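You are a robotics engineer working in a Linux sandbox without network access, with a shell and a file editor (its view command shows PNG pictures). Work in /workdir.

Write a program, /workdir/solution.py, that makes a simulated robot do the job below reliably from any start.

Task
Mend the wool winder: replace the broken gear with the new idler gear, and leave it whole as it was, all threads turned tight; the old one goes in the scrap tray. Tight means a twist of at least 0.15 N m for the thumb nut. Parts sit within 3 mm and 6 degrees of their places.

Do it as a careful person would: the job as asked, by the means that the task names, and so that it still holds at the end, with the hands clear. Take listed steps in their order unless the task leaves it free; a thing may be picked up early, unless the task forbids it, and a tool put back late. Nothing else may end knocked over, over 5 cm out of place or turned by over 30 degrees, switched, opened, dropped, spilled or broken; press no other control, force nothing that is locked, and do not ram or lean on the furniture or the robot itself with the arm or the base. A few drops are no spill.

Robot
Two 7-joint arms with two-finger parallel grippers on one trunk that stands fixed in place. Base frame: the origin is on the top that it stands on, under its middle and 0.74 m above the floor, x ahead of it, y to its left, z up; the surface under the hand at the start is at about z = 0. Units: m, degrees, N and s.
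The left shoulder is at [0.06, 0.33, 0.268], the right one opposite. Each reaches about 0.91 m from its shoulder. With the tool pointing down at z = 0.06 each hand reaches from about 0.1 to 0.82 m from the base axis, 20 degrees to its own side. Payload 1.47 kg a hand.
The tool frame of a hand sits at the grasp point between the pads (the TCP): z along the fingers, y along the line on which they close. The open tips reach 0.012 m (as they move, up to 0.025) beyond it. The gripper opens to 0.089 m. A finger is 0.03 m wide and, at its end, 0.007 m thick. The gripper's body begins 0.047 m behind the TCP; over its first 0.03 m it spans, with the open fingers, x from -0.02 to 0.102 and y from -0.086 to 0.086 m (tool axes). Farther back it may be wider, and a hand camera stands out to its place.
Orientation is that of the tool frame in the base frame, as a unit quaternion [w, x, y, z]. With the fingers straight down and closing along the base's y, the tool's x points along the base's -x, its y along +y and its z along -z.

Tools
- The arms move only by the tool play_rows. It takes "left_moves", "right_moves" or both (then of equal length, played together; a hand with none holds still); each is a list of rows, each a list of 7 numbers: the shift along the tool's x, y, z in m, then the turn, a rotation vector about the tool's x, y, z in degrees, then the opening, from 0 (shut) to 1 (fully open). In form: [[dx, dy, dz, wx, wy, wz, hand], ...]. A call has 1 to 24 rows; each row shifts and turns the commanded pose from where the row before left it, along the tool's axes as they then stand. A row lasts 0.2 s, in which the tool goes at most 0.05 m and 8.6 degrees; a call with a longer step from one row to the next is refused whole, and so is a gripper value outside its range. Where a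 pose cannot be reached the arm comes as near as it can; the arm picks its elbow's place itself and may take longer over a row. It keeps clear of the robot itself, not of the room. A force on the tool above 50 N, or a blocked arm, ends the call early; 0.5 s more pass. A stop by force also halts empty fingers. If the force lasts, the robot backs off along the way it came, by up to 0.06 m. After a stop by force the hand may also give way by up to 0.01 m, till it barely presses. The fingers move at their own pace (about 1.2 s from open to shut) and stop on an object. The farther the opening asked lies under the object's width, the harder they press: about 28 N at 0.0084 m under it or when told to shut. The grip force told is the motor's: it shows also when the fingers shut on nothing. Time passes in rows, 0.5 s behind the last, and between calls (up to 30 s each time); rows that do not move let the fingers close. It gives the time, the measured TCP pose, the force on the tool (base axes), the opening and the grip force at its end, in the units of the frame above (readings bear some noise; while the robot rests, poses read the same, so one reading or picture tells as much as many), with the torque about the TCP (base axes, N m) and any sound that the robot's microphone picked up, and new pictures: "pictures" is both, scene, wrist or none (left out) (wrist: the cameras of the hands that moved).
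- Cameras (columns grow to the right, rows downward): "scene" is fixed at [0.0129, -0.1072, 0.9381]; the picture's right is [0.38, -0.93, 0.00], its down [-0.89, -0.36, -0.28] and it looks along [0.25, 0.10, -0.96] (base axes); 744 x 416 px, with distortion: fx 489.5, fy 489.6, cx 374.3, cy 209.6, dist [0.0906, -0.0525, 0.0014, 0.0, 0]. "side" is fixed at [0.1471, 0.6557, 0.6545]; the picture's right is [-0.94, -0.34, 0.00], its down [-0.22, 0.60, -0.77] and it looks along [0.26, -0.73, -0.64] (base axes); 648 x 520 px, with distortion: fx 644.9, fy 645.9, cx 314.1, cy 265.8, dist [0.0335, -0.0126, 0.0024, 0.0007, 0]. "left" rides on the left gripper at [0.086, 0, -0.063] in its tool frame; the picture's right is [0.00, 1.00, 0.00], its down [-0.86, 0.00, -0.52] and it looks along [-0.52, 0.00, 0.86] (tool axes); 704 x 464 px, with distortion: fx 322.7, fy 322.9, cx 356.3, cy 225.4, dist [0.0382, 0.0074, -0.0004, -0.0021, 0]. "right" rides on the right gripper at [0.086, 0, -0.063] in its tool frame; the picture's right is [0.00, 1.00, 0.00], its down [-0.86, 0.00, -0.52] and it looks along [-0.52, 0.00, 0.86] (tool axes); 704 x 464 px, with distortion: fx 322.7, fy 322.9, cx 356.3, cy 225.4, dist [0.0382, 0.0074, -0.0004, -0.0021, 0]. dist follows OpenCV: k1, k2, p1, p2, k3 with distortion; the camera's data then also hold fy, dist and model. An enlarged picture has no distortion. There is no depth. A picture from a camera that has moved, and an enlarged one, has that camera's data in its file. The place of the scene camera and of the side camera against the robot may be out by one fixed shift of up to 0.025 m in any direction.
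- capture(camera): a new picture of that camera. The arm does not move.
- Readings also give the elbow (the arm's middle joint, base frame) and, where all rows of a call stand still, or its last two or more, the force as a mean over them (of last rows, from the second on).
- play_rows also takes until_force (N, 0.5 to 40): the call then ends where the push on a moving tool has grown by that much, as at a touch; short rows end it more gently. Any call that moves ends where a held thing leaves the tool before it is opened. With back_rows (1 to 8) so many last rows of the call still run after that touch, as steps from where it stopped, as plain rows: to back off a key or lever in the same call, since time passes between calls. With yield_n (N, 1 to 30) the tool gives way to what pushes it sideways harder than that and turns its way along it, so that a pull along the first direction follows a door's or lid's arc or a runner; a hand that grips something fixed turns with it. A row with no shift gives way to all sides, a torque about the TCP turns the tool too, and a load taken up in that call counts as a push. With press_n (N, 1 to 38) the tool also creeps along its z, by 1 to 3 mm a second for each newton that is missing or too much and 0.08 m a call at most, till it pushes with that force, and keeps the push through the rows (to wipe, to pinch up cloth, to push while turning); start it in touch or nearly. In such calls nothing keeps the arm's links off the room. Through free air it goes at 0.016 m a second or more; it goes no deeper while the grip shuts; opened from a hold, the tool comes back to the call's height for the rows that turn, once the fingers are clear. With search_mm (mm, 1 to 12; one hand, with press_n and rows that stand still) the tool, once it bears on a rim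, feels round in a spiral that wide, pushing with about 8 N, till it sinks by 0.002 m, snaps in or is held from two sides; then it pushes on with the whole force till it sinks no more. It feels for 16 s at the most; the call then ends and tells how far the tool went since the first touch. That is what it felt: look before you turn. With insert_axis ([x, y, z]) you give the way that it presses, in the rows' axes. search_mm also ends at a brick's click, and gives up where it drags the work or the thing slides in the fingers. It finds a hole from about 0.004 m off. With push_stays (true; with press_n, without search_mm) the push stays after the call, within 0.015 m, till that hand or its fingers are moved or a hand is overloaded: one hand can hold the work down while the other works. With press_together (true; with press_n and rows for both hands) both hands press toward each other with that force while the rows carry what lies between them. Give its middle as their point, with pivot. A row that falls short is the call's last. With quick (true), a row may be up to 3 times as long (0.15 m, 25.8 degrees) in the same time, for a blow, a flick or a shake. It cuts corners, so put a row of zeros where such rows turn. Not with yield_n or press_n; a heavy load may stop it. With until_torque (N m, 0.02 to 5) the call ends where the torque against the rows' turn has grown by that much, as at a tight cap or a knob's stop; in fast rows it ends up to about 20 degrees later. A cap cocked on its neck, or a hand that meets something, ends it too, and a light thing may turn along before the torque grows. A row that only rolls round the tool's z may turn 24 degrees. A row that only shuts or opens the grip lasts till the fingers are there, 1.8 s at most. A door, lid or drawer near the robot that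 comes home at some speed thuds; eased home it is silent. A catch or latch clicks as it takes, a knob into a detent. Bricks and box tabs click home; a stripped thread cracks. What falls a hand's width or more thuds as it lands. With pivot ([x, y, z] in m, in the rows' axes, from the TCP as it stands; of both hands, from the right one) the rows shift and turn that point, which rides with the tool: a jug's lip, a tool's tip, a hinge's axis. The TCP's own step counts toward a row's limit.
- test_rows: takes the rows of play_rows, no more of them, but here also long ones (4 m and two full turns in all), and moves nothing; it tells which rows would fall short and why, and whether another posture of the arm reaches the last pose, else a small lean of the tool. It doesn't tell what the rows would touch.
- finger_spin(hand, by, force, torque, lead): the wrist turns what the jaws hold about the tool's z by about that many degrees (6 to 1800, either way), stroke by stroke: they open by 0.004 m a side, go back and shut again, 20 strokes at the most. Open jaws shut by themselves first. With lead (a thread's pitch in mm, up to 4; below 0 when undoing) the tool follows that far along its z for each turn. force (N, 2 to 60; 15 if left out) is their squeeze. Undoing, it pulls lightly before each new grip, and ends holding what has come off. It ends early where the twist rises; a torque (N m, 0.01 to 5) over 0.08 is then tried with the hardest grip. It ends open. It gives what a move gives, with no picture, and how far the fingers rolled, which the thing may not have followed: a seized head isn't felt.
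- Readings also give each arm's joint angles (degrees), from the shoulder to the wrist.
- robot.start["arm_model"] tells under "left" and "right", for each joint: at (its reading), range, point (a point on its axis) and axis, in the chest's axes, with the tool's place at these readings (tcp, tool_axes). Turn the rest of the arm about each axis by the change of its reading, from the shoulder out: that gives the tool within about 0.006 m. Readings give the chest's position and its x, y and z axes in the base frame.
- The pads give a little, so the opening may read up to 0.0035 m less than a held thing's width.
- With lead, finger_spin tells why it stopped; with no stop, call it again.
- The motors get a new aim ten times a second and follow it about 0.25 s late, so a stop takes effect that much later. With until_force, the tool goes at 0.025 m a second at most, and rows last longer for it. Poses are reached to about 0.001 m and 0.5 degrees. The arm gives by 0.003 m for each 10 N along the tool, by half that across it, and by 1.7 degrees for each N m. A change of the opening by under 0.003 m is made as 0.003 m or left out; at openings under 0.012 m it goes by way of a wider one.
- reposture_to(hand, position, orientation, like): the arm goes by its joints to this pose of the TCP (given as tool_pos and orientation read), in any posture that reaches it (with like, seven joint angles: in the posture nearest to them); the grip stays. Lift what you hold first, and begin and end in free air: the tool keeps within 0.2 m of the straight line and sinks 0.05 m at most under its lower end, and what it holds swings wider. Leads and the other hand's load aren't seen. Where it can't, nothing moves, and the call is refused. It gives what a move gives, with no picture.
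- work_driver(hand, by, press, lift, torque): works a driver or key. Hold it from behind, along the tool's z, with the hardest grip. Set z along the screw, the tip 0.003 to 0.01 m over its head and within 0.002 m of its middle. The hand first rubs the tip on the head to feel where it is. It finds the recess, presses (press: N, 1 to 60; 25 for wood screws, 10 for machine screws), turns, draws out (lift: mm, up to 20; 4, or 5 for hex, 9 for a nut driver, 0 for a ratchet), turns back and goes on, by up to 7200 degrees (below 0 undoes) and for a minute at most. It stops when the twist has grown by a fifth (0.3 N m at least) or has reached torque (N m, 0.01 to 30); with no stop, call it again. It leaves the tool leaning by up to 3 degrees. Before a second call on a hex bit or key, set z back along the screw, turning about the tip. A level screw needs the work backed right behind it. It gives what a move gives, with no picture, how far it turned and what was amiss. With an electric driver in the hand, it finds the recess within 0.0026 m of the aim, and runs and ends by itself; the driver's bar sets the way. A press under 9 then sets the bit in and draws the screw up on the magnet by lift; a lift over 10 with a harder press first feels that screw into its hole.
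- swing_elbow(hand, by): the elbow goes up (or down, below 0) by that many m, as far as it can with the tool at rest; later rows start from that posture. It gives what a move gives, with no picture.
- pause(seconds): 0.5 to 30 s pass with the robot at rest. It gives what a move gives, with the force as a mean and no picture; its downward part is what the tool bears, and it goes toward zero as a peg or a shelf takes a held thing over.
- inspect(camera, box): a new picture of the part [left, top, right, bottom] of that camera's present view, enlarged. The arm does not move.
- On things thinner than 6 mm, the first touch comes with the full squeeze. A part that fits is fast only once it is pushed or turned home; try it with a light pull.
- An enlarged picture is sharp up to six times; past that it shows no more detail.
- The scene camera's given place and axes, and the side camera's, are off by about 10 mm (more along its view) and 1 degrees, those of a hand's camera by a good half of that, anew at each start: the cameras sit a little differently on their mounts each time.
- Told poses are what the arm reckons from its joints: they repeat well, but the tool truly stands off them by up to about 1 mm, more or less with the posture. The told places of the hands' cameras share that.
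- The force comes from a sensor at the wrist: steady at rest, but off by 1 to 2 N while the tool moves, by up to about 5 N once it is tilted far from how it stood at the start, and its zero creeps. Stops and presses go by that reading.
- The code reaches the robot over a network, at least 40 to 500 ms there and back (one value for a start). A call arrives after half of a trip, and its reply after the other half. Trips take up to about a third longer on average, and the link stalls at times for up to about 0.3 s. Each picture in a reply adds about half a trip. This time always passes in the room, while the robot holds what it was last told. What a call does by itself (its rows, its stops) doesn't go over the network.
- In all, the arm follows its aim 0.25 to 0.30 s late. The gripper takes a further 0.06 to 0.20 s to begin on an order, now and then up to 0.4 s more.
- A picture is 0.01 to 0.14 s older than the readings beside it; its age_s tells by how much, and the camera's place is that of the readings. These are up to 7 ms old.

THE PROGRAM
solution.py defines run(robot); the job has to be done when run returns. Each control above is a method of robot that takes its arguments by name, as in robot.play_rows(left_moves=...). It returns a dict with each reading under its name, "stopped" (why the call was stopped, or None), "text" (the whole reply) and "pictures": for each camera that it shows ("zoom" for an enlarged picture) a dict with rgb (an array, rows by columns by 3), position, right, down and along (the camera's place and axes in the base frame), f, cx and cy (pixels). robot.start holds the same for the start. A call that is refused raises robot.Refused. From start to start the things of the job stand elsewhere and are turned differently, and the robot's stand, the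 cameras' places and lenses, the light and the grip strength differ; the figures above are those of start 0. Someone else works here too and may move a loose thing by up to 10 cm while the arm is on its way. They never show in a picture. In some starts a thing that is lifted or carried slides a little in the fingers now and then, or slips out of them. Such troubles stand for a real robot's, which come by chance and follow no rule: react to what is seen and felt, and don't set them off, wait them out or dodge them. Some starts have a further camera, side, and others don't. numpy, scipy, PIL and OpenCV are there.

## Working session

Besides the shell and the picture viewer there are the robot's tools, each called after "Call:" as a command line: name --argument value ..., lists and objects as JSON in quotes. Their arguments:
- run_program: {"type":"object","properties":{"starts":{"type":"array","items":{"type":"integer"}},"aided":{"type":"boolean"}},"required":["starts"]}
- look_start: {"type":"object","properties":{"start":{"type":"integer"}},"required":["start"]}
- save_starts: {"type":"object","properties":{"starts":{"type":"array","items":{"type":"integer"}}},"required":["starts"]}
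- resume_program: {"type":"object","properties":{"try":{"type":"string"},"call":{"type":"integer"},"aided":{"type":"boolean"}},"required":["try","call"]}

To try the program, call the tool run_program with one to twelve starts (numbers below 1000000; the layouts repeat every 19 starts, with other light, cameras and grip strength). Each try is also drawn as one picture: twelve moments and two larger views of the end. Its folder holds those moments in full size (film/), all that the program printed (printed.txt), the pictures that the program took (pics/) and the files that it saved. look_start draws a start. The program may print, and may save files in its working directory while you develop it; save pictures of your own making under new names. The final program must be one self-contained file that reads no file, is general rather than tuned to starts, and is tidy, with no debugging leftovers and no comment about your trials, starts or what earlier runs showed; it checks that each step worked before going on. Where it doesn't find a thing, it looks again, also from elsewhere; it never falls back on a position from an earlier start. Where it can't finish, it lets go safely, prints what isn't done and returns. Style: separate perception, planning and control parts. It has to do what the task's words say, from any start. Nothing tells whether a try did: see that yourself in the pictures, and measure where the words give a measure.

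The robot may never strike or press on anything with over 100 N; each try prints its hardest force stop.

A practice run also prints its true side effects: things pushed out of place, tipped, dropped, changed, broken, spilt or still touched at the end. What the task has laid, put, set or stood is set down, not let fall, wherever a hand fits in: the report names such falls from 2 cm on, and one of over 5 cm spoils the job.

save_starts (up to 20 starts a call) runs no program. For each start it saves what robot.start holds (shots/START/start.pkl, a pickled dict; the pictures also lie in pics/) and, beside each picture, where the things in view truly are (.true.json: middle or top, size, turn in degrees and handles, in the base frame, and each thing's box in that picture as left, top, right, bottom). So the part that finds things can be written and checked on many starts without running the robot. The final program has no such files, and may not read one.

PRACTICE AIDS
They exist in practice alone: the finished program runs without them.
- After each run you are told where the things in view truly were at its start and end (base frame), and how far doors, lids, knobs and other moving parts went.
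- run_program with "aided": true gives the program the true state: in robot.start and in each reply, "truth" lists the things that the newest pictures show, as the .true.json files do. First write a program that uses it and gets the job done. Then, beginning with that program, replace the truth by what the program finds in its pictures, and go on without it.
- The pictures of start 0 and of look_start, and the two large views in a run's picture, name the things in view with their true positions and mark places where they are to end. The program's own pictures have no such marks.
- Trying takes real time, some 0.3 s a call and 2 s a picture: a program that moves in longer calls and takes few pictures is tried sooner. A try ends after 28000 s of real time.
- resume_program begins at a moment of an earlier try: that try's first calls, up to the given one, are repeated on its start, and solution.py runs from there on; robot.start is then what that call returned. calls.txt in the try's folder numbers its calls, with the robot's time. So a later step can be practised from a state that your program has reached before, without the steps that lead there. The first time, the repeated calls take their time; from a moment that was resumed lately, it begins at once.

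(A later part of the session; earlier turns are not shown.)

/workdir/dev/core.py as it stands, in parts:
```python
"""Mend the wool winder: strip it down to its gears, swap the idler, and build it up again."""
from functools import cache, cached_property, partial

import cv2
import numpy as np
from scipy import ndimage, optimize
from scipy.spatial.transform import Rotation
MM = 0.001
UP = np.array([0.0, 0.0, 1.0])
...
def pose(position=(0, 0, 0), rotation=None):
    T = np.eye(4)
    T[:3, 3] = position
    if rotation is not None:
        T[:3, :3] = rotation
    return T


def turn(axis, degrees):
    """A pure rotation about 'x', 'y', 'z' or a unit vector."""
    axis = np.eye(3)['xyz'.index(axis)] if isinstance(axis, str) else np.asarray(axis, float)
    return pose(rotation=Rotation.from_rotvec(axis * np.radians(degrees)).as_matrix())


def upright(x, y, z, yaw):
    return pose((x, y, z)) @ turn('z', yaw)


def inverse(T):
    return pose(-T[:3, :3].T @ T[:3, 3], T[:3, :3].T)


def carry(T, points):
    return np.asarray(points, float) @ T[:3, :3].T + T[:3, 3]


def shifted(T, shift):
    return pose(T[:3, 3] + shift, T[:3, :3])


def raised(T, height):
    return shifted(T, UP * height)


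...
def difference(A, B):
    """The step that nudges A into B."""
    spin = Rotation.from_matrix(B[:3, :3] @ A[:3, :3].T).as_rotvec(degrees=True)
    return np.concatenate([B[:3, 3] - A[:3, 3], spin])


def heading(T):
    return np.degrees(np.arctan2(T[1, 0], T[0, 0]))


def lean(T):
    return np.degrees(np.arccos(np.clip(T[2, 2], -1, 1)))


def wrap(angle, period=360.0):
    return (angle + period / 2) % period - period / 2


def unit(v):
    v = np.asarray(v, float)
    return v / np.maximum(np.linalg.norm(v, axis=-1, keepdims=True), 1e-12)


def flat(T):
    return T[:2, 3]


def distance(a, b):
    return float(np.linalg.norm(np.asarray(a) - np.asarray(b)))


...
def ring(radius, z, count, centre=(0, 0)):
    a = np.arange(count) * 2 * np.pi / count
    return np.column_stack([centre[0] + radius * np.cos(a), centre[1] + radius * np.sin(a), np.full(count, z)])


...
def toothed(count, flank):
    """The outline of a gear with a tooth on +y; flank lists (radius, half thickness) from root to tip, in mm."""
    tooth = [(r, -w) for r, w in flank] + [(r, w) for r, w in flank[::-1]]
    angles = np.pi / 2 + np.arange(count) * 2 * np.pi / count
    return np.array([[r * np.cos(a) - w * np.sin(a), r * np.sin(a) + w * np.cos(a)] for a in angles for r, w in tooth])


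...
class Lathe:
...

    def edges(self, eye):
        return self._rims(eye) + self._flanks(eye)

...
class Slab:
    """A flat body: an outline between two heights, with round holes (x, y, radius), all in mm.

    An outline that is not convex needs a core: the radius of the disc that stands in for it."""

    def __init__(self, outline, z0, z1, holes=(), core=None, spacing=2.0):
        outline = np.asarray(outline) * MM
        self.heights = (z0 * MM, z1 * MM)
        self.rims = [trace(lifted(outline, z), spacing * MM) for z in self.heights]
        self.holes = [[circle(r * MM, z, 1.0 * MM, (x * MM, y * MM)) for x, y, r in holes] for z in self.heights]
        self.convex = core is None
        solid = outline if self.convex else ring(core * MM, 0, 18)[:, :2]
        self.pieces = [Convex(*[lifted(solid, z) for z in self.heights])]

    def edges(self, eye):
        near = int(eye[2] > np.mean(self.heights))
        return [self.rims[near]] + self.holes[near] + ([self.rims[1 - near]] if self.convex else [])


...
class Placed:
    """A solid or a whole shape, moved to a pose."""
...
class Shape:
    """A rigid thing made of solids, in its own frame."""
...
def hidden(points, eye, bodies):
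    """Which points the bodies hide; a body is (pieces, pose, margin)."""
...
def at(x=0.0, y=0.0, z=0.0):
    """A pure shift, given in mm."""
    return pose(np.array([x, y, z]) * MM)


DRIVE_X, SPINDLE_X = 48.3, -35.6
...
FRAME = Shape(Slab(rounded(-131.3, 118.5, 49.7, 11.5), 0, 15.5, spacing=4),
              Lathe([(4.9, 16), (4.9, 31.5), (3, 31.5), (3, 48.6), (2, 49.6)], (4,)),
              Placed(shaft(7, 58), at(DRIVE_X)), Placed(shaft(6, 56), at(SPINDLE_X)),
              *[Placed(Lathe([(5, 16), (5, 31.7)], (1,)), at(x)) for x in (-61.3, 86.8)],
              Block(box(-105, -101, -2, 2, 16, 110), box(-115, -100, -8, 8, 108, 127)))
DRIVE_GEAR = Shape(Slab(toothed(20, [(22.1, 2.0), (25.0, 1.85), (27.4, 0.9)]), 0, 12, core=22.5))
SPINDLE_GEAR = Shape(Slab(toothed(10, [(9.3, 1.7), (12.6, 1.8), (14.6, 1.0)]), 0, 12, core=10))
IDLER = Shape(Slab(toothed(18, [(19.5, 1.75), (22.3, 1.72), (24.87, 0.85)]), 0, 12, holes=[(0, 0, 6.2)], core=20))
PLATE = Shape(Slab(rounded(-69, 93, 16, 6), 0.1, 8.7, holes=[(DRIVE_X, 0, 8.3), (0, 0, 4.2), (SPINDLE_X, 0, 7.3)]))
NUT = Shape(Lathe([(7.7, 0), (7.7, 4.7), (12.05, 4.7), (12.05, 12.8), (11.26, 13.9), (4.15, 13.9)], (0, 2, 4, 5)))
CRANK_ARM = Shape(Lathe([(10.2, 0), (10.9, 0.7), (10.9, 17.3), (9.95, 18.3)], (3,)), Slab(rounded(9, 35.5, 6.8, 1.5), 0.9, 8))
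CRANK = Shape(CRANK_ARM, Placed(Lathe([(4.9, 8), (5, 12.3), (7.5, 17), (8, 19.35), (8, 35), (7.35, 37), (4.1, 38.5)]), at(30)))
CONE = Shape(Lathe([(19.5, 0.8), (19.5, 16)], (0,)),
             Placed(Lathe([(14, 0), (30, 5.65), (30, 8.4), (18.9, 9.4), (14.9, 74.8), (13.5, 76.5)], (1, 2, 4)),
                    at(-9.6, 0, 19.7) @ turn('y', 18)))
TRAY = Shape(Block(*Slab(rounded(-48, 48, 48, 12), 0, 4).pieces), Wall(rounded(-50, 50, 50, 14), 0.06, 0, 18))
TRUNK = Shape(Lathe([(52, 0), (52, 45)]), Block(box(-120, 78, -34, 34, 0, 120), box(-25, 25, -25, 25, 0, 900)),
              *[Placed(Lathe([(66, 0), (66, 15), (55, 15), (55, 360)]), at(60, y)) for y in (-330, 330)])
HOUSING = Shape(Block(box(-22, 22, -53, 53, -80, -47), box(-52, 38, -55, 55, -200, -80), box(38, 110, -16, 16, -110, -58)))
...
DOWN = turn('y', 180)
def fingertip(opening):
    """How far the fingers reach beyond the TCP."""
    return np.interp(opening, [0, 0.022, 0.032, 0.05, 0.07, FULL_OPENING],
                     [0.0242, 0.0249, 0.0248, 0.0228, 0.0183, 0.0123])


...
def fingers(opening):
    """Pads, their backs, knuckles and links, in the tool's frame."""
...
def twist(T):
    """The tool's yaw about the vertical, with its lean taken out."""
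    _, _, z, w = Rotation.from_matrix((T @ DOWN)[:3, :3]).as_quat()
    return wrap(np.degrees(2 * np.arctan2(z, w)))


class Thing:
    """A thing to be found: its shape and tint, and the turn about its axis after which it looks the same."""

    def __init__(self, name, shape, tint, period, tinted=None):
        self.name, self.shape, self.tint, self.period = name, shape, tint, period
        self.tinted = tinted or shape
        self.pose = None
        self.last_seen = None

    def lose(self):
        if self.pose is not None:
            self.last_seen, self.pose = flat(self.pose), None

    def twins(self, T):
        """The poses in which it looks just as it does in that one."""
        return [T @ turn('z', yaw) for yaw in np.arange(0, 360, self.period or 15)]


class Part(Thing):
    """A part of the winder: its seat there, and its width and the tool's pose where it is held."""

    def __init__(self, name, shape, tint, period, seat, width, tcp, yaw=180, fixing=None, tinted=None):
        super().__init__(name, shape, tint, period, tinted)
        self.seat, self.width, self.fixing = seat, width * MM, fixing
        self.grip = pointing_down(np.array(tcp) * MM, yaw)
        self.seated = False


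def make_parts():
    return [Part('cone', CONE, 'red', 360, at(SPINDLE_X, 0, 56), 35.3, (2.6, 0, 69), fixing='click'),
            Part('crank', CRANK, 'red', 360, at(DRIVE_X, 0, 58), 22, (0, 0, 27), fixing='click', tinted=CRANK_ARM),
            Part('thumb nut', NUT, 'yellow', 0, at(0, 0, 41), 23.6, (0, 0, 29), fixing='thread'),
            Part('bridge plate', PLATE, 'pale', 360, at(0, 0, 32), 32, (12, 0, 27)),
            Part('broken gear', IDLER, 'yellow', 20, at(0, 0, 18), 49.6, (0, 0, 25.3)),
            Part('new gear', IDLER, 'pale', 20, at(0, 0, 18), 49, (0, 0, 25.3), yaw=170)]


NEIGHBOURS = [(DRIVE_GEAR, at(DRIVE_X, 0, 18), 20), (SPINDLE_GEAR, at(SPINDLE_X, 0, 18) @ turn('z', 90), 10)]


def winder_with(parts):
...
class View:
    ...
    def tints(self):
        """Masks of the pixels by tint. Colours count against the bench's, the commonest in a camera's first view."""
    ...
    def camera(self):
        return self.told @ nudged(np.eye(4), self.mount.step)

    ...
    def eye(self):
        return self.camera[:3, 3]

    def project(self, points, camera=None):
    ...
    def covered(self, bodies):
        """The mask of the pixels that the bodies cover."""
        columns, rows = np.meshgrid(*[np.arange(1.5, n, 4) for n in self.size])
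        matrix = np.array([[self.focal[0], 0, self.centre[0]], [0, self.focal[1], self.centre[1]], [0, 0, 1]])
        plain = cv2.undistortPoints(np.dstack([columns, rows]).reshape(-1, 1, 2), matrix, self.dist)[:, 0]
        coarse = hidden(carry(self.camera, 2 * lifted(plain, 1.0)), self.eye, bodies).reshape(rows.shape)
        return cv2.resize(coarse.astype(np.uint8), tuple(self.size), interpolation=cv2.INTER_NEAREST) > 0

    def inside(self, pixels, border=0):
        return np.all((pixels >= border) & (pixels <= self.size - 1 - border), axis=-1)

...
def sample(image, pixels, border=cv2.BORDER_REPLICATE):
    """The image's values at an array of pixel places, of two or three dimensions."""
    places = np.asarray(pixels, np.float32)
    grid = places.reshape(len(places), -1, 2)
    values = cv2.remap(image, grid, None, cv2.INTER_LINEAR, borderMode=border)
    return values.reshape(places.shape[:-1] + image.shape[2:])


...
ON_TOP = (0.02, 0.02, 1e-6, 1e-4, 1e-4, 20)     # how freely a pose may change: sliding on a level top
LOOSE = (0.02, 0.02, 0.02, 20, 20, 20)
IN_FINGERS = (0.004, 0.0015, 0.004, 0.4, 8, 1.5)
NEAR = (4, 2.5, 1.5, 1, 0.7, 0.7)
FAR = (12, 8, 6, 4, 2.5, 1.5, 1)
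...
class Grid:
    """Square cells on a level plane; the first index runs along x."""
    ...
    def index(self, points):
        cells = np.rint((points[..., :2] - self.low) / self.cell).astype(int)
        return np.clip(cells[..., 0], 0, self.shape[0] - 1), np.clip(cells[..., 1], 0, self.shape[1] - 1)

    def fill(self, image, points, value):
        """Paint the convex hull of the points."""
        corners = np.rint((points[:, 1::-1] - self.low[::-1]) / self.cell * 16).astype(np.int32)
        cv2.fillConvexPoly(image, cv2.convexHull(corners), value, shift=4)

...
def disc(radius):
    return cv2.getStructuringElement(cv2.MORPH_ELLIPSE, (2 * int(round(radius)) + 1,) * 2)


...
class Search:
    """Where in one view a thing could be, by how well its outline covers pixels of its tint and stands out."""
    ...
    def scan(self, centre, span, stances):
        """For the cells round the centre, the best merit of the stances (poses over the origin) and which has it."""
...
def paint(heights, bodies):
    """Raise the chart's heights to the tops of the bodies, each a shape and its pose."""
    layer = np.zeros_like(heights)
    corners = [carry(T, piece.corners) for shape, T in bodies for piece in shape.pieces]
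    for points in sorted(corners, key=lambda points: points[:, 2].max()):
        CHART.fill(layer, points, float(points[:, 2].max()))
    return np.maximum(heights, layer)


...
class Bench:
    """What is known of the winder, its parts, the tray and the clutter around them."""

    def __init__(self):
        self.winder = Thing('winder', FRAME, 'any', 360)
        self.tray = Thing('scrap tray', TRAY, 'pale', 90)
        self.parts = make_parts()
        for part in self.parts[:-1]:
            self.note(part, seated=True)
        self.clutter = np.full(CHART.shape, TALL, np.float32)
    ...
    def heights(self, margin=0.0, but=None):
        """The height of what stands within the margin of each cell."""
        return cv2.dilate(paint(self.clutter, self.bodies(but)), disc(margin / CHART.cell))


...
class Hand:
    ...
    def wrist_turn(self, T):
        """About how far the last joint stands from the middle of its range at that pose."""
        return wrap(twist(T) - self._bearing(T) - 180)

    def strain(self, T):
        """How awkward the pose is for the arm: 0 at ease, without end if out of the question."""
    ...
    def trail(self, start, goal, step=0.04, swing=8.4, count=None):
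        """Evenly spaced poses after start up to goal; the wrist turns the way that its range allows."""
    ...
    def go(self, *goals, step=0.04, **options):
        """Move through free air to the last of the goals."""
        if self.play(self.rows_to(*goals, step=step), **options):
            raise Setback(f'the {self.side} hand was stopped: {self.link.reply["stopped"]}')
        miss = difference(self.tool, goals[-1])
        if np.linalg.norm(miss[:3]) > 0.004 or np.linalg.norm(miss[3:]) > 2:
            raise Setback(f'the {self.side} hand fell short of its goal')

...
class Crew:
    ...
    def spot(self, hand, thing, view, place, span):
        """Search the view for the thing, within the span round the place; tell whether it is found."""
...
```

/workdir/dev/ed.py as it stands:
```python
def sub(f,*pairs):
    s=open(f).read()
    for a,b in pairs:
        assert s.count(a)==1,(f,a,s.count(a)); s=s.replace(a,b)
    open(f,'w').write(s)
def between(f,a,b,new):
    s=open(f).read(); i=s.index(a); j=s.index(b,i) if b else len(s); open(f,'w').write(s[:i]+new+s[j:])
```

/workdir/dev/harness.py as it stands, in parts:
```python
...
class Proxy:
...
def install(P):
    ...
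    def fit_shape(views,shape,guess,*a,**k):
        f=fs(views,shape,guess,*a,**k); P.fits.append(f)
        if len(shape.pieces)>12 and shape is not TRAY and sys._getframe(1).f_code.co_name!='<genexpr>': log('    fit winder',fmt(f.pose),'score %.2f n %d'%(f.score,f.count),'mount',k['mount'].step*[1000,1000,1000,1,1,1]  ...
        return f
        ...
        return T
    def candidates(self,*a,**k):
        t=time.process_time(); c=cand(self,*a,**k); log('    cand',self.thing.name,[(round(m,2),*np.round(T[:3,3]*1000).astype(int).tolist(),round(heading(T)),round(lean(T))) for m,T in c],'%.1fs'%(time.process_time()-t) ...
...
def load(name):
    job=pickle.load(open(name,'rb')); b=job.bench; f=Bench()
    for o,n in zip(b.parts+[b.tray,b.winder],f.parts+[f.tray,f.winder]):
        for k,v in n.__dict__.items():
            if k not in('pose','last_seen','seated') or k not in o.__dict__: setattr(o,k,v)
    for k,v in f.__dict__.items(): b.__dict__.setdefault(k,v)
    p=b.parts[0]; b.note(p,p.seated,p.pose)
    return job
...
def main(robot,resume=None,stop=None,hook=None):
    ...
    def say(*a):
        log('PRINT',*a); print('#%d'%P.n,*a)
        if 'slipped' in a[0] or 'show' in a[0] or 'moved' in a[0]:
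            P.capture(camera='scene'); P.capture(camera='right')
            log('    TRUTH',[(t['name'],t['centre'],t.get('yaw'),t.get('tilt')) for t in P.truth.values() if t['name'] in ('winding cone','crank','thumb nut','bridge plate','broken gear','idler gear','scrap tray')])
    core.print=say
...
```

View /workdir/dev/m.png

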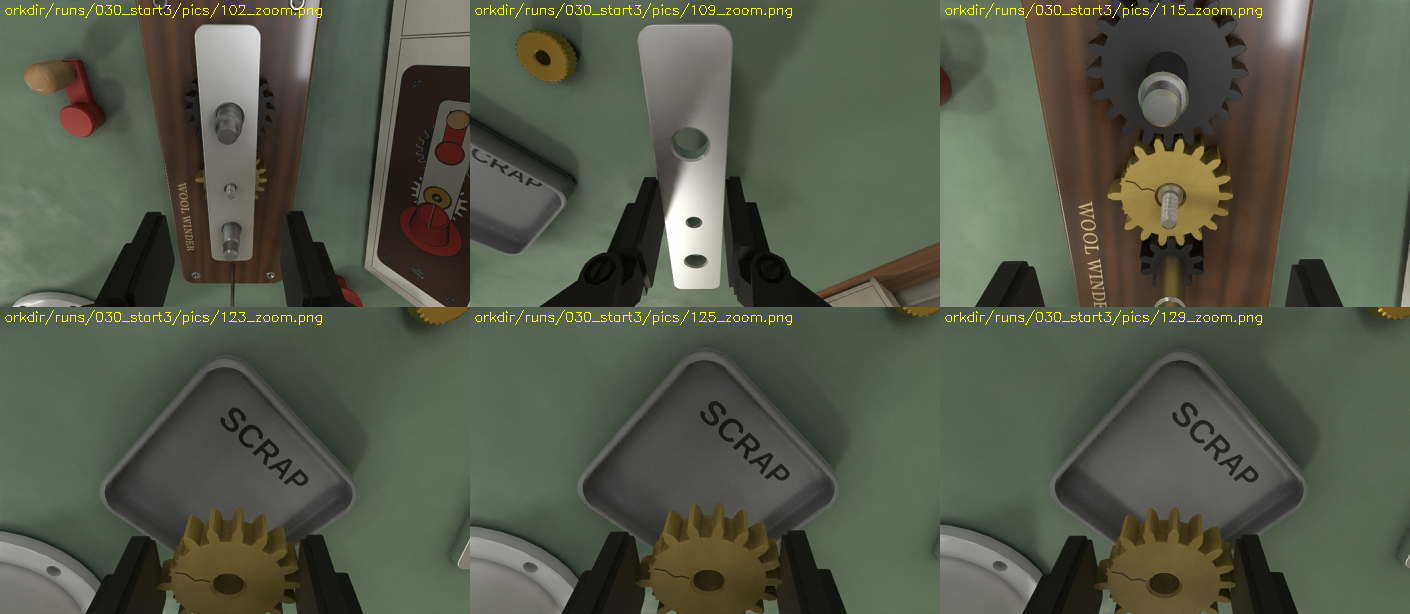

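```bash
cd /workdir/dev; mkdir -p old1; cp p[0-9]*_*.py harness.py core.py old1/; cat >> DESIGN.md <<'E'

# v2 implementation decisions (13:30 UTC)
- only the right hand works on the winder; the left only fetches (set_down -> right re-picks). usable hold = right hand and tool lean < 12.
- Pinch(frame,width,depth); rests = upright or quarter turns about the closing axis; Choice(hand,pose,opening,penalty,detail); Crew.approach = rank + test_rows on real route + go.
- calibration: per-view fits -> linear mount guess -> joint fit (local minima score up to 0.51 => threshold 0.6). left/right told frames differ ~3 mm.
- gear stencil uses tip radius. old version saved in dev/old1.
E
cat > e.py <<'E'
from ed import *
sub('p1_geometry.py',
('''from functools import cache, cached_property, partial
''','''from collections import namedtuple
from functools import cache, cached_property, partial
from itertools import cycle, product
'''),
('from scipy import ndimage, optimize','from scipy import ndimage'),
('''def heading(T):''','''def swing(A, B):
    return np.linalg.norm(difference(A, B)[3:])


def heading(T):'''),
('''def wrap(angle''','''def levelled(T):
    return upright(*T[:3, 3], heading(T))


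def slid(T, eye, rise):
    """T moved along the line of sight from the eye, so far that it rises by that much."""
    ray = eye - T[:3, 3]
    return shifted(T, ray * rise / ray[2])


def wrap(angle'''))
sub('p2_solids.py',
('''    An outline that is not convex needs a core: the radius of the disc that stands in for it."""

    def __init__(self, outline, z0, z1, holes=(), core=None, spacing=2.0):''',
'''    Where the outline is not convex, a disc stands in for the body."""

    def __init__(self, outline, z0, z1, holes=(), convex=True, spacing=2.0):'''),
('''        self.convex = core is None
        solid = outline if self.convex else ring(core * MM, 0, 18)[:, :2]
''','''        self.convex = convex
        solid = outline if convex else ring(np.linalg.norm(outline, axis=1).max(), 0, 18)[:, :2]
'''),
('''    def edges(self, eye):
        """Its rims and outlines''','''    def bottom(self, T):
        """The height of its lowest point at that pose."""
        return (self.corners @ T[2, :3]).min() + T[2, 3]

    def grounded(self, T):
        """The pose, turned as T is, in which it touches the level 0 with its middle over the origin."""
        return shifted(T, [*-carry(T, self.middle)[:2], -self.bottom(T)])

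    def edges(self, eye):
        """Its rims and outlines'''))
sub('p3_things.py',
('0, 12, core=22.5))','0, 12, convex=False))'),('0, 12, core=10))','0, 12, convex=False))'),
('''IDLER = Shape(Slab(toothed(18, [(19.5, 1.75), (22.3, 1.72), (24.87, 0.85)]), 0, 12, holes=[(0, 0, 6.2)], core=20))''',
'''IDLER = Shape(Slab(toothed(18, [(19.5, 1.75), (22.3, 1.72), (24.87, 0.85)]), 0, 12, [(0, 0, 6.2)], convex=False))'''),
('''CONE = Shape(Lathe''','''CONE_AXIS = at(-9.6, 0, 19.7) @ turn('y', 18)
CONE = Shape(Lathe'''),
('''                    at(-9.6, 0, 19.7) @ turn('y', 18)))''','''                    CONE_AXIS))'''),
('''    _, _, z, w = Rotation.from_matrix((T @ DOWN)[:3, :3]).as_quat()
    return wrap(np.degrees(2 * np.arctan2(z, w)))
''','''    return np.degrees(np.arctan2(-T[1, 0] - T[0, 1], T[1, 1] - T[0, 0]))


def slant(T):
    """How far the tool leans from pointing straight down."""
    return 180 - lean(T)


class Pinch:
    """Two opposite faces of a part, on the y axis of a frame; width and the fingers' depth past it are in mm."""

    def __init__(self, frame, width, depth):
        self.frame, self.width, self.depth = frame, width * MM, depth * MM


def all_round(frame, width, depth, count):
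    return [Pinch(frame @ turn('z', 180 * k / count), width, depth) for k in range(count)]
'''))
between('p3_things.py','class Thing:',None,'''class Thing:
    """A thing to be found: its shape and tint, and the turn about its axis after which it looks the same."""

    def __init__(self, name, shape, tint, period, tinted=None):
        self.name, self.shape, self.tint, self.period = name, shape, tint, period
        self.tinted = tinted or shape
        self.pose = None
        self.last_seen = None

    def lose(self):
        if self.pose is not None:
            self.last_seen, self.pose = flat(self.pose), None

    def twins(self, T):
        """The poses in which it looks just as it does in that one."""
        return [T @ turn('z', yaw) for yaw in np.arange(0, 360, self.period or 5)]

    def stances(self):
        """Standing over the origin, at every turn that looks different."""
        return [turn('z', yaw) for yaw in np.arange(0, max(self.period, 1), 7.5)]


class Part(Thing):
    """A part of the winder: its seat there, how it is fixed, and where it can be held (the usual way first)."""

    def __init__(self, name, shape, tint, period, seat, pinches, fixing=None, tinted=None):
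        super().__init__(name, shape, tint, period, tinted)
        self.seat, self.pinches, self.fixing = seat, pinches, fixing
        self.seated = False

    def tumbles(self):
        """For each way in which it may have tipped over, its poses at all turns. Flat parts have two like faces."""
        groups = [self.stances()]
        for angle in (25, 50, 75, 100, 125, 150, 180) if self.fixing else (20, 40):
            count = max(1, round(12 * np.sin(np.radians(angle)))) if self.period == 360 else 1
            for way in np.arange(count) * 360 / count:
                tipped = self.shape.grounded(turn('y', angle) @ turn('z', way))
                groups.append([turn('z', yaw) @ tipped for yaw in range(0, 360, 15)])
        return groups


def make_parts():
    return [Part('cone', CONE, 'red', 360, at(SPINDLE_X, 0, 56),
                 all_round(CONE_AXIS @ at(z=31.9), 35.3, 6, 12), fixing='click'),
            Part('crank', CRANK, 'red', 360, at(DRIVE_X, 0, 58),
                 [Pinch(at(z=9), 22, 7), Pinch(at(13.5, 0, 16) @ turn('z', 90), 48.9, 6)], 'click', CRANK_ARM),
            Part('thumb nut', NUT, 'yellow', 0, at(z=40.6), all_round(at(z=8.75), 23.6, 4.6, 24), fixing='thread'),
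            Part('bridge plate', PLATE, 'pale', 360, at(z=32), [Pinch(at(x, 0, 4.4), 32, 2.2) for x in (12, -15, 39)]),
            Part('broken gear', IDLER, 'yellow', 20, at(z=18), all_round(at(z=6), 49.6, 3.5, 9)),
            Part('new gear', IDLER, 'pale', 20, at(z=18), all_round(at(z=6) @ turn('z', -10), 49, 3.5, 9))]


def winder_with(parts):
    """The winder's frame and its two black gears, with these parts on their seats."""
    return Shape(FRAME, Placed(DRIVE_GEAR, at(DRIVE_X, 0, 18)), Placed(SPINDLE_GEAR, at(SPINDLE_X, 0, 18) @ turn('z', 90)),
                 *[Placed(part.shape, part.seat) for part in parts])
''')
between('p5_find.py','    def candidates(self',None,'''    def likeliest(self, centre, span, stances):
        """The best merit (1 at most) of the stances near the centre, and the pose that has it."""
        places, merits = self.scan(centre, span, stances)
        k, i, j = np.unravel_index(merits.argmax(), merits.shape)
        return float(merits[k, i, j]), shifted(stances[k], places[i, j])

    def candidates(self, centre, span, count=3):
        """The likeliest few places of the thing, each as the pose in which it would stand there."""
        stances, radius = self.thing.stances(), self.thing.shape.radius
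        places, merits = self.scan(np.asarray(centre, float), span, stances)
        best = merits.max(axis=0)
        found = []
        while len(found) < count and best.max() > 0.2:
            peak = places[np.unravel_index(best.argmax(), best.shape)]
            best[np.linalg.norm(places - peak, axis=2) < radius] = 0
            found.append(self.likeliest(peak[:2], 0.01 + 0.4 * radius, stances))
        return [T for merit, T in sorted(found, key=lambda pair: -pair[0]) if merit > 0.25]

    def tumbles(self, centre, count=8):
        """The likeliest few poses of a part that lies near the centre any way up."""
        found = [self.likeliest(centre, 0.025, stances) for stances in self.thing.tumbles()]
        return [found[0][1]] + [T for _, T in sorted(found[1:], key=lambda pair: -pair[0])[:count]]


def tint_share(view, thing, T):
    """The share of the thing's surface in sight that has its tint."""
    points = carry(T, thing.tinted.skin)
    pixels = view.project(points)
    seen = view.inside(pixels) & ~hidden(points, view.eye, view.blockers + [(thing.shape.pieces, T, -0.5 * MM)])
    return float(sample(view.tints[thing.tint].astype(np.float32), pixels[seen]).mean()) if seen.any() else 0.0


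def recognise(view, thing, guesses, others, freedom=ON_TOP, reaches=NEAR, axes=np.eye(3)):
    """The thing's pose near one of the guesses, or None if the view doesn't show it there."""
    best_score, best = 0.45, None
    for guess, yaw in product(guesses, (0, 7, -7) if thing.period == 20 else (0,)):
        fit = fit_shape([view], thing.shape, guess @ turn('z', yaw), freedom, reaches, others, axes=axes)
        if fit.score > best_score and tint_share(view, thing, fit.pose) > 0.25:
            idle_turn = 0 if thing.period else heading(inverse(guess) @ fit.pose)
            best_score, best = fit.score, fit.pose @ turn('z', -idle_turn)
        if best_score > 0.75:
            break
    return best


def surroundings(thing, T, margin):
    """The corners of a box round the thing."""
    corners = carry(T, thing.shape.corners)
    return np.vstack([corners + margin * step for step in np.vstack([np.eye(3)[:2], -np.eye(3)[:2]])])


def fit_mount(views, winder, known):
    """Fit the winder's pose together with the mount of the camera that took the views; gives the pose, or None."""
    mount = views[0].mount
    mount.step = np.zeros(6)
    equations, places = [], []
    for view in views:
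        _, guess = Search(view, winder, known).likeliest(flat(winder.pose), 0.035, [turn('z', heading(winder.pose))])
        T = recognise(view, winder, [guess], known_bodies(known), UNCALIBRATED, FAR)
        if T is not None:
            equations.append(np.hstack([np.eye(3)[:, :2], -view.camera[:3, :3]]))
            places.append(T[:3, 3])
    if len(places) >= 3:
        x, y, *mount.step[:3] = np.linalg.lstsq(np.vstack(equations), np.concatenate(places), rcond=None)[0]
        fit = fit_shape(views, winder.shape, upright(x, y, 0, heading(winder.pose)), ON_TOP, NEAR[:2] + NEAR, mount=mount)
        if fit.score > 0.58:
            return fit.pose
    mount.step = np.zeros(6)
    return None
''')
sub('p5_find.py',('known_bodies(known)','[]'))
sub('p4_fit.py',('''LOOSE = (''','''UNCALIBRATED = (0.02, 0.02, 0.01, 1, 1, 10)
LOOSE = ('''))
E
python3 e.py
cat > p6_plan.py <<'E'


# ======================================================================================
# Perception: what stands where on the bench
# ======================================================================================

CHART = Grid((-0.15, -0.75), (0.85, 0.75), 0.003)
TALL = 0.28                 # the height that is assumed wherever the bench hasn't been seen


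def paint(heights, bodies):
    """Raise the chart's heights to the tops of the bodies, each a shape and its pose."""
    layer = np.zeros(CHART.shape, np.float32)
    corners = [carry(T, piece.corners) for shape, T in bodies for piece in shape.pieces]
    for points in sorted(corners, key=lambda points: points[:, 2].max()):
        CHART.fill(layer, points, float(points[:, 2].max()))
    return np.maximum(heights, layer)


def carve(heights, view):
    """Lower the chart's heights to where the view sees bare bench past each spot."""
    bare = (view.tints['bench'] & ~view.covered(view.blockers)).astype(np.uint8)
    bare = cv2.erode(cv2.medianBlur(bare, 3), disc(1)).astype(np.float32)
    for z in np.arange(0, TALL, 0.02):
        plan = CHART.points(z)
        rays = plan - view.eye
        cells = (heights > z) & (np.hypot(rays[..., 0], rays[..., 1]) < -rays[..., 2] * 0.85)
        pixels = np.full(CHART.shape + (2,), -9.0)
        pixels[cells] = view.project(plan[cells])
        heights[sample(bare, pixels, cv2.BORDER_CONSTANT) > 0.5] = z


def headroom(heights, points):
    """How far the points could sink before one meets the bench or something on it."""
    return float((points[:, 2] - heights[CHART.index(points)]).min())


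class Bench:
    """What is known of the winder, its parts, the tray and the clutter around them."""

    def __init__(self):
        self.winder = Thing('winder', FRAME, 'any', 360)
        self.tray = Thing('scrap tray', TRAY, 'pale', 90)
        self.parts = make_parts()
        for part in self.parts[:-1]:
            self.note(part, seated=True)
        self.clutter = np.full(CHART.shape, TALL, np.float32)

    def note(self, part, seated):
        """Record that the part has come onto its seat, or off it."""
        part.seated, part.pose = seated, None
        fitted = [part for part in self.parts if part.seated]
        red = [Placed(part.tinted, part.seat) for part in fitted if part.tint == 'red']
        self.winder.shape = winder_with(fitted)
        self.winder.tint, self.winder.tinted = ('red', Shape(*red)) if red else ('any', self.winder.shape)

    def chart(self, views):
        """Chart the clutter: whatever the views show that is neither bare bench nor a known thing."""
        for view in views:
            carve(self.clutter, view)
        unknown = (self.clutter > 0) & (cv2.dilate(paint(0, self.bodies()), disc(4)) == 0)
        self.clutter *= cv2.morphologyEx(unknown.astype(np.uint8), cv2.MORPH_OPEN, disc(1))

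    def things(self, but=None):
        return [thing for thing in [self.winder, self.tray] + self.parts if thing.pose is not None and thing is not but]

    def bodies(self, but=None):
        return [(TRUNK, np.eye(4))] + [(thing.shape, thing.pose) for thing in self.things(but)]

    def heights(self, margin=0.0, but=None):
        """The height of what stands within the margin of each cell."""
        return cv2.dilate(paint(self.clutter, self.bodies(but)), disc(margin / CHART.cell))

    def has_room(self, thing, T):
        """Whether the thing could be at T: clear of the clutter, and unless it is a part, of the other things."""
        heights = paint(self.clutter * (self.clutter < TALL), [] if thing in self.parts else self.bodies(but=thing))
        return headroom(cv2.erode(heights, disc(3)), carry(T, thing.shape.skin)) > -0.005

    def levels(self, part, T):
        """The heights at which a part that is seen at T may truly lie."""
        tops = cv2.dilate(paint(0, self.bodies(but=part)[1:]), disc(8))
        return np.arange(0, min(tops[CHART.index(carry(T, part.shape.middle))], 0.06) + 0.008, 0.016)

    def settled(self, part, T, eye):
        """A pose as seen from the eye, corrected so that the part rests on what is under it."""
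        if self.on_shaft(part, T):
            return T
        T = levelled(T) if lean(T) < 6 else T
        gap = headroom(cv2.erode(paint(0, self.bodies(but=part)), disc(2)), carry(T, part.shape.skin))
        return slid(T, eye, -gap) if abs(gap) < 0.008 else T

    def on_shaft(self, part, T):
        off = inverse(self.winder.pose @ part.seat) @ T
        return np.linalg.norm(flat(off)) < 0.005 and lean(off) < 12 and off[2, 3] > -0.008

    def in_tray(self, part):
        if part.pose is None or self.tray.pose is None:
            return False
        middle = carry(inverse(self.tray.pose) @ part.pose, part.shape.middle)
        return np.abs(middle[:2]).max() < 0.03 and middle[2] < 0.018


# ======================================================================================
# Planning: grasps, places to put things, and routes
# ======================================================================================

Choice = namedtuple('Choice', 'hand pose opening penalty detail', defaults=(0.0, None))    # one pose for one tool
Grasp = namedtuple('Grasp', 'pinch side pitch', defaults=(-1, 0))

SPARE_OPENING = 0.016       # how much wider than a part the fingers are as they come down on it,
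RELEASE = 0.009             # and as they let it go
TIP_GAP = 0.0015            # how far fingertips stay above what a part lies on
PAD_HALF_WIDTH = 0.016


def tool_for(part, T, grasp):
    """The tool's pose for the grasp of the part at T, its fingertips no lower than the part; None if there is none."""
    pinch, side, pitch = grasp
    centre = T @ pinch.frame
    across = side * centre[:3, 1]
    if abs(across[2]) > 0.45:
        return None
    down = unit(across * across[2] - UP)
    axes = pose(centre[:3, 3], np.column_stack([np.cross(across, down), across, down])) @ turn('y', pitch)
    tips = axes @ pose((0, 0, pinch.depth))
    slope = tips[2, 0]
    sunk = (part.shape.bottom(T) + TIP_GAP - tips[2, 3]
            + PAD_HALF_WIDTH * abs(slope) + (pinch.width / 2 + SPARE_OPENING) * abs(across[2]))
    aside = np.clip(sunk / max(abs(slope), 1e-6), 0, PAD_HALF_WIDTH / 2) * np.sign(slope) * (pitch != 0)
    back = max(0.0, sunk - aside * slope) / -tips[2, 2]
    return tips @ pose((aside, 0, -back - fingertip(pinch.width))) if back < pinch.depth + 0.0005 else None


def best_rest(part, pinch, hold):
    """How a part that is held so is best put on a level top: the cost, and its pose over the origin as it is let go.

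    Where it can't be stood upright at once, it is put on its side and taken anew."""
    best = np.inf, None
    for stance in [np.eye(4)] + [turn('y', angle) @ inverse(pinch.frame) for angle in (90, 180, 270)]:
        stance = part.shape.grounded(stance)
        tool = stance @ inverse(hold)
        if slant(tool) < 63:
            drop = max(0.0, TIP_GAP - fingers(pinch.width).bottom(tool), 0.013 - HOUSING.bottom(tool))
            cost = lean(stance) / 10 + drop / 0.004 + slant(tool) / 30
            if drop < 0.012 and cost < best[0]:
                best = cost, raised(stance, drop)
    return best


def grasp_choices(hands, part):
    """The ways to take a loose part. Those are preferred after which the first hand can fit it at once."""
    choices = []
    for pinch, side, pitch in product(part.pinches, (-1, 1), (0, 15, -15, 30, -30, 42, -42, 55, -55)):
        grasp = Grasp(pinch, side, pitch)
        tool = tool_for(part, part.pose, grasp)
        if tool is not None:
            cost = best_rest(part, pinch, inverse(tool) @ part.pose)[0] + slant(tool) / 30 + 2 * (slant(tool) > 12)
            if part.period == 360:
                cost += 2 * (pinch is not part.pinches[0]) + (side > 0)
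            choices += [Choice(hand, tool, pinch.width + SPARE_OPENING, cost + 3 * rank, grasp)
                        for rank, hand in enumerate(hands)]
    return choices


def spot_choices(bench, hand, worker):
    """The ways to put the held part down clear of everything and of the work to come, handy for the worker."""
    part = hand.load
    _, rest = best_rest(part, hand.pinch, hand.hold)
    if rest is None:
        return []
    sites = [carry(bench.winder.pose, (x * MM, 0, 0))[:2] for x in (SPINDLE_X, 0, DRIVE_X, 100)]
    sites += [flat(thing.pose) for thing in (bench.tray, bench.parts[-1]) if thing.pose is not None]
    plan = CHART.points(0.0)
    from_work = np.min([np.linalg.norm(plan[..., :2] - site, axis=2) for site in sites], axis=0)
    room = np.minimum(ndimage.distance_transform_edt(bench.heights() == 0) * CHART.cell,
                      from_work - (0.11 if part.shape.corners[:, 2].max() > 0.05 else 0.05))
    places = plan[::4, ::4][room[::4, ::4] > 0.015]
    effort = np.array([distance(place[:2], flat(bench.winder.pose)) / 0.1 + worker.strain_over(place[:2])
                       + (hand is not worker) * min(hand.strain_over(place[:2]), 5) for place in places])
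    wanted = 0.045 if lean(rest) < 1 else 0.1
    choices = []
    for yaw in range(0, 360, 45):
        stance = turn('z', twist(hand.tool) - twist(rest @ inverse(hand.hold)) + yaw) @ rest
        spare = room[CHART.index(places[:, None] + carry(stance, part.shape.skin[::7]))].min(axis=1)
        cost = np.where(spare > 0.008, effort + abs(wrap(yaw)) / 180 - np.minimum(spare, wanted) / 0.012, np.inf)
        choices += [Choice(hand, shifted(stance, places[i]) @ inverse(hand.hold), hand.pinch.width + RELEASE, cost[i])
                    for i in np.argsort(cost)[:120]]
    return choices


def tray_choices(bench, hand):
    """The ways to put the held gear in the tray: flat, or aslant if the tray is too near to the shoulder for that."""
    tray = bench.tray.pose
    hinge = np.cross(UP, unit([*(flat(tray) - hand.shoulder[:2]), 0]))
    choices = []
    for angle, yaw in product((0, 8, 15, 22), range(0, 360, 15)):
        gear = shifted(hand.load.shape.grounded(turn(hinge, angle) @ turn('z', yaw)), [*flat(tray), 0.0045])
        choices.append(Choice(hand, gear @ inverse(hand.hold), hand.pinch.width + RELEASE, angle / 5))
    return choices


def seat_choices(bench, hand):
    """The ways to put the held part on its seat; the camera is best over the crank's end of the winder."""
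    winder = bench.winder.pose
    choices = []
    for seat in hand.load.twins(hand.load.seat):
        tool = winder @ seat @ inverse(hand.hold)
        askew = abs(wrap(twist(tool) - heading(winder) - 180))
        choices.append(Choice(hand, tool, hand.pinch.width + RELEASE, askew / 3, seat))
    return choices


@cache
def gripper_skin(opening):
    return np.vstack([fingers(opening).skin, HOUSING.skin])


def rank(bench, choices, but=None):
    """Those of the choices that leave the gripper room, the best first."""
    charts = [(margin, bench.heights(margin, but)) for margin in (0.018, 0.012, 0.006, 0.003)]
    ranked = []
    for choice in choices:
        cost = choice.penalty + choice.hand.strain(choice.pose)
        if cost < np.inf and HOUSING.bottom(choice.pose) > 0.012:
            points = carry(choice.pose, gripper_skin(round(choice.opening, 3)))
            room = next((margin for margin, heights in charts if headroom(heights, points) > 0), None)
            if room:
                ranked.append((cost - room / 0.006, choice))
    return [choice for _, choice in sorted(ranked, key=lambda pair: pair[0])]


def alike(a, b):
    return a.hand is b.hand and distance(a.pose[:3, 3], b.pose[:3, 3]) < 0.04 and swing(a.pose, b.pose) < 14


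def plan_routes(bench, hand, goal):
    """Ways to the goal, the lowest first. Each lists its corners: straight up, across on the level, straight down."""
    start = hand.tool
    skin = gripper_skin(round(max(hand.width, hand.opening), 3))
    if hand.load:
        skin = np.vstack([skin, carry(hand.hold, hand.load.shape.skin)])
    heights = bench.heights(margin=0.009)
    level = max(start[2, 3], goal[2, 3])
    first, last = (raised(T, level - T[2, 3]) for T in (start, goal))
    across = np.cross(UP, unit(last[:3, 3] - first[:3, 3]))
    halfway = hand.trail(first, last, count=2)[0]
    detours = [[], [pose(first[:3, 3], last[:3, :3])], [pose(last[:3, 3], first[:3, :3])]]
    detours += [[shifted(halfway, across * side)] for side in (0.08, -0.08, 0.16, -0.16)]
    routes = []
    for detour in detours:
        corners = [first] + detour + [last]
        legs = list(zip(corners, corners[1:]))
        poses = [T for a, b in legs for T in hand.trail(a, b, step=0.01, sweep=5)]
        rise = max(0.0, 0.008 - min(headroom(heights, carry(T, skin)) for T in poses))
        cost = rise + 0.2 * sum(distance(flat(a), flat(b)) for a, b in legs) + 0.005 * len(detour)
        if level + rise < 0.5 and all(abs(hand.wrist_turn(T)) < 172 for T in detour):
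            routes.append((cost, [raised(T, rise) for T in corners] + [goal]))
    return [route for _, route in sorted(routes, key=lambda pair: pair[0])]
E
```

```text
(no output)
```

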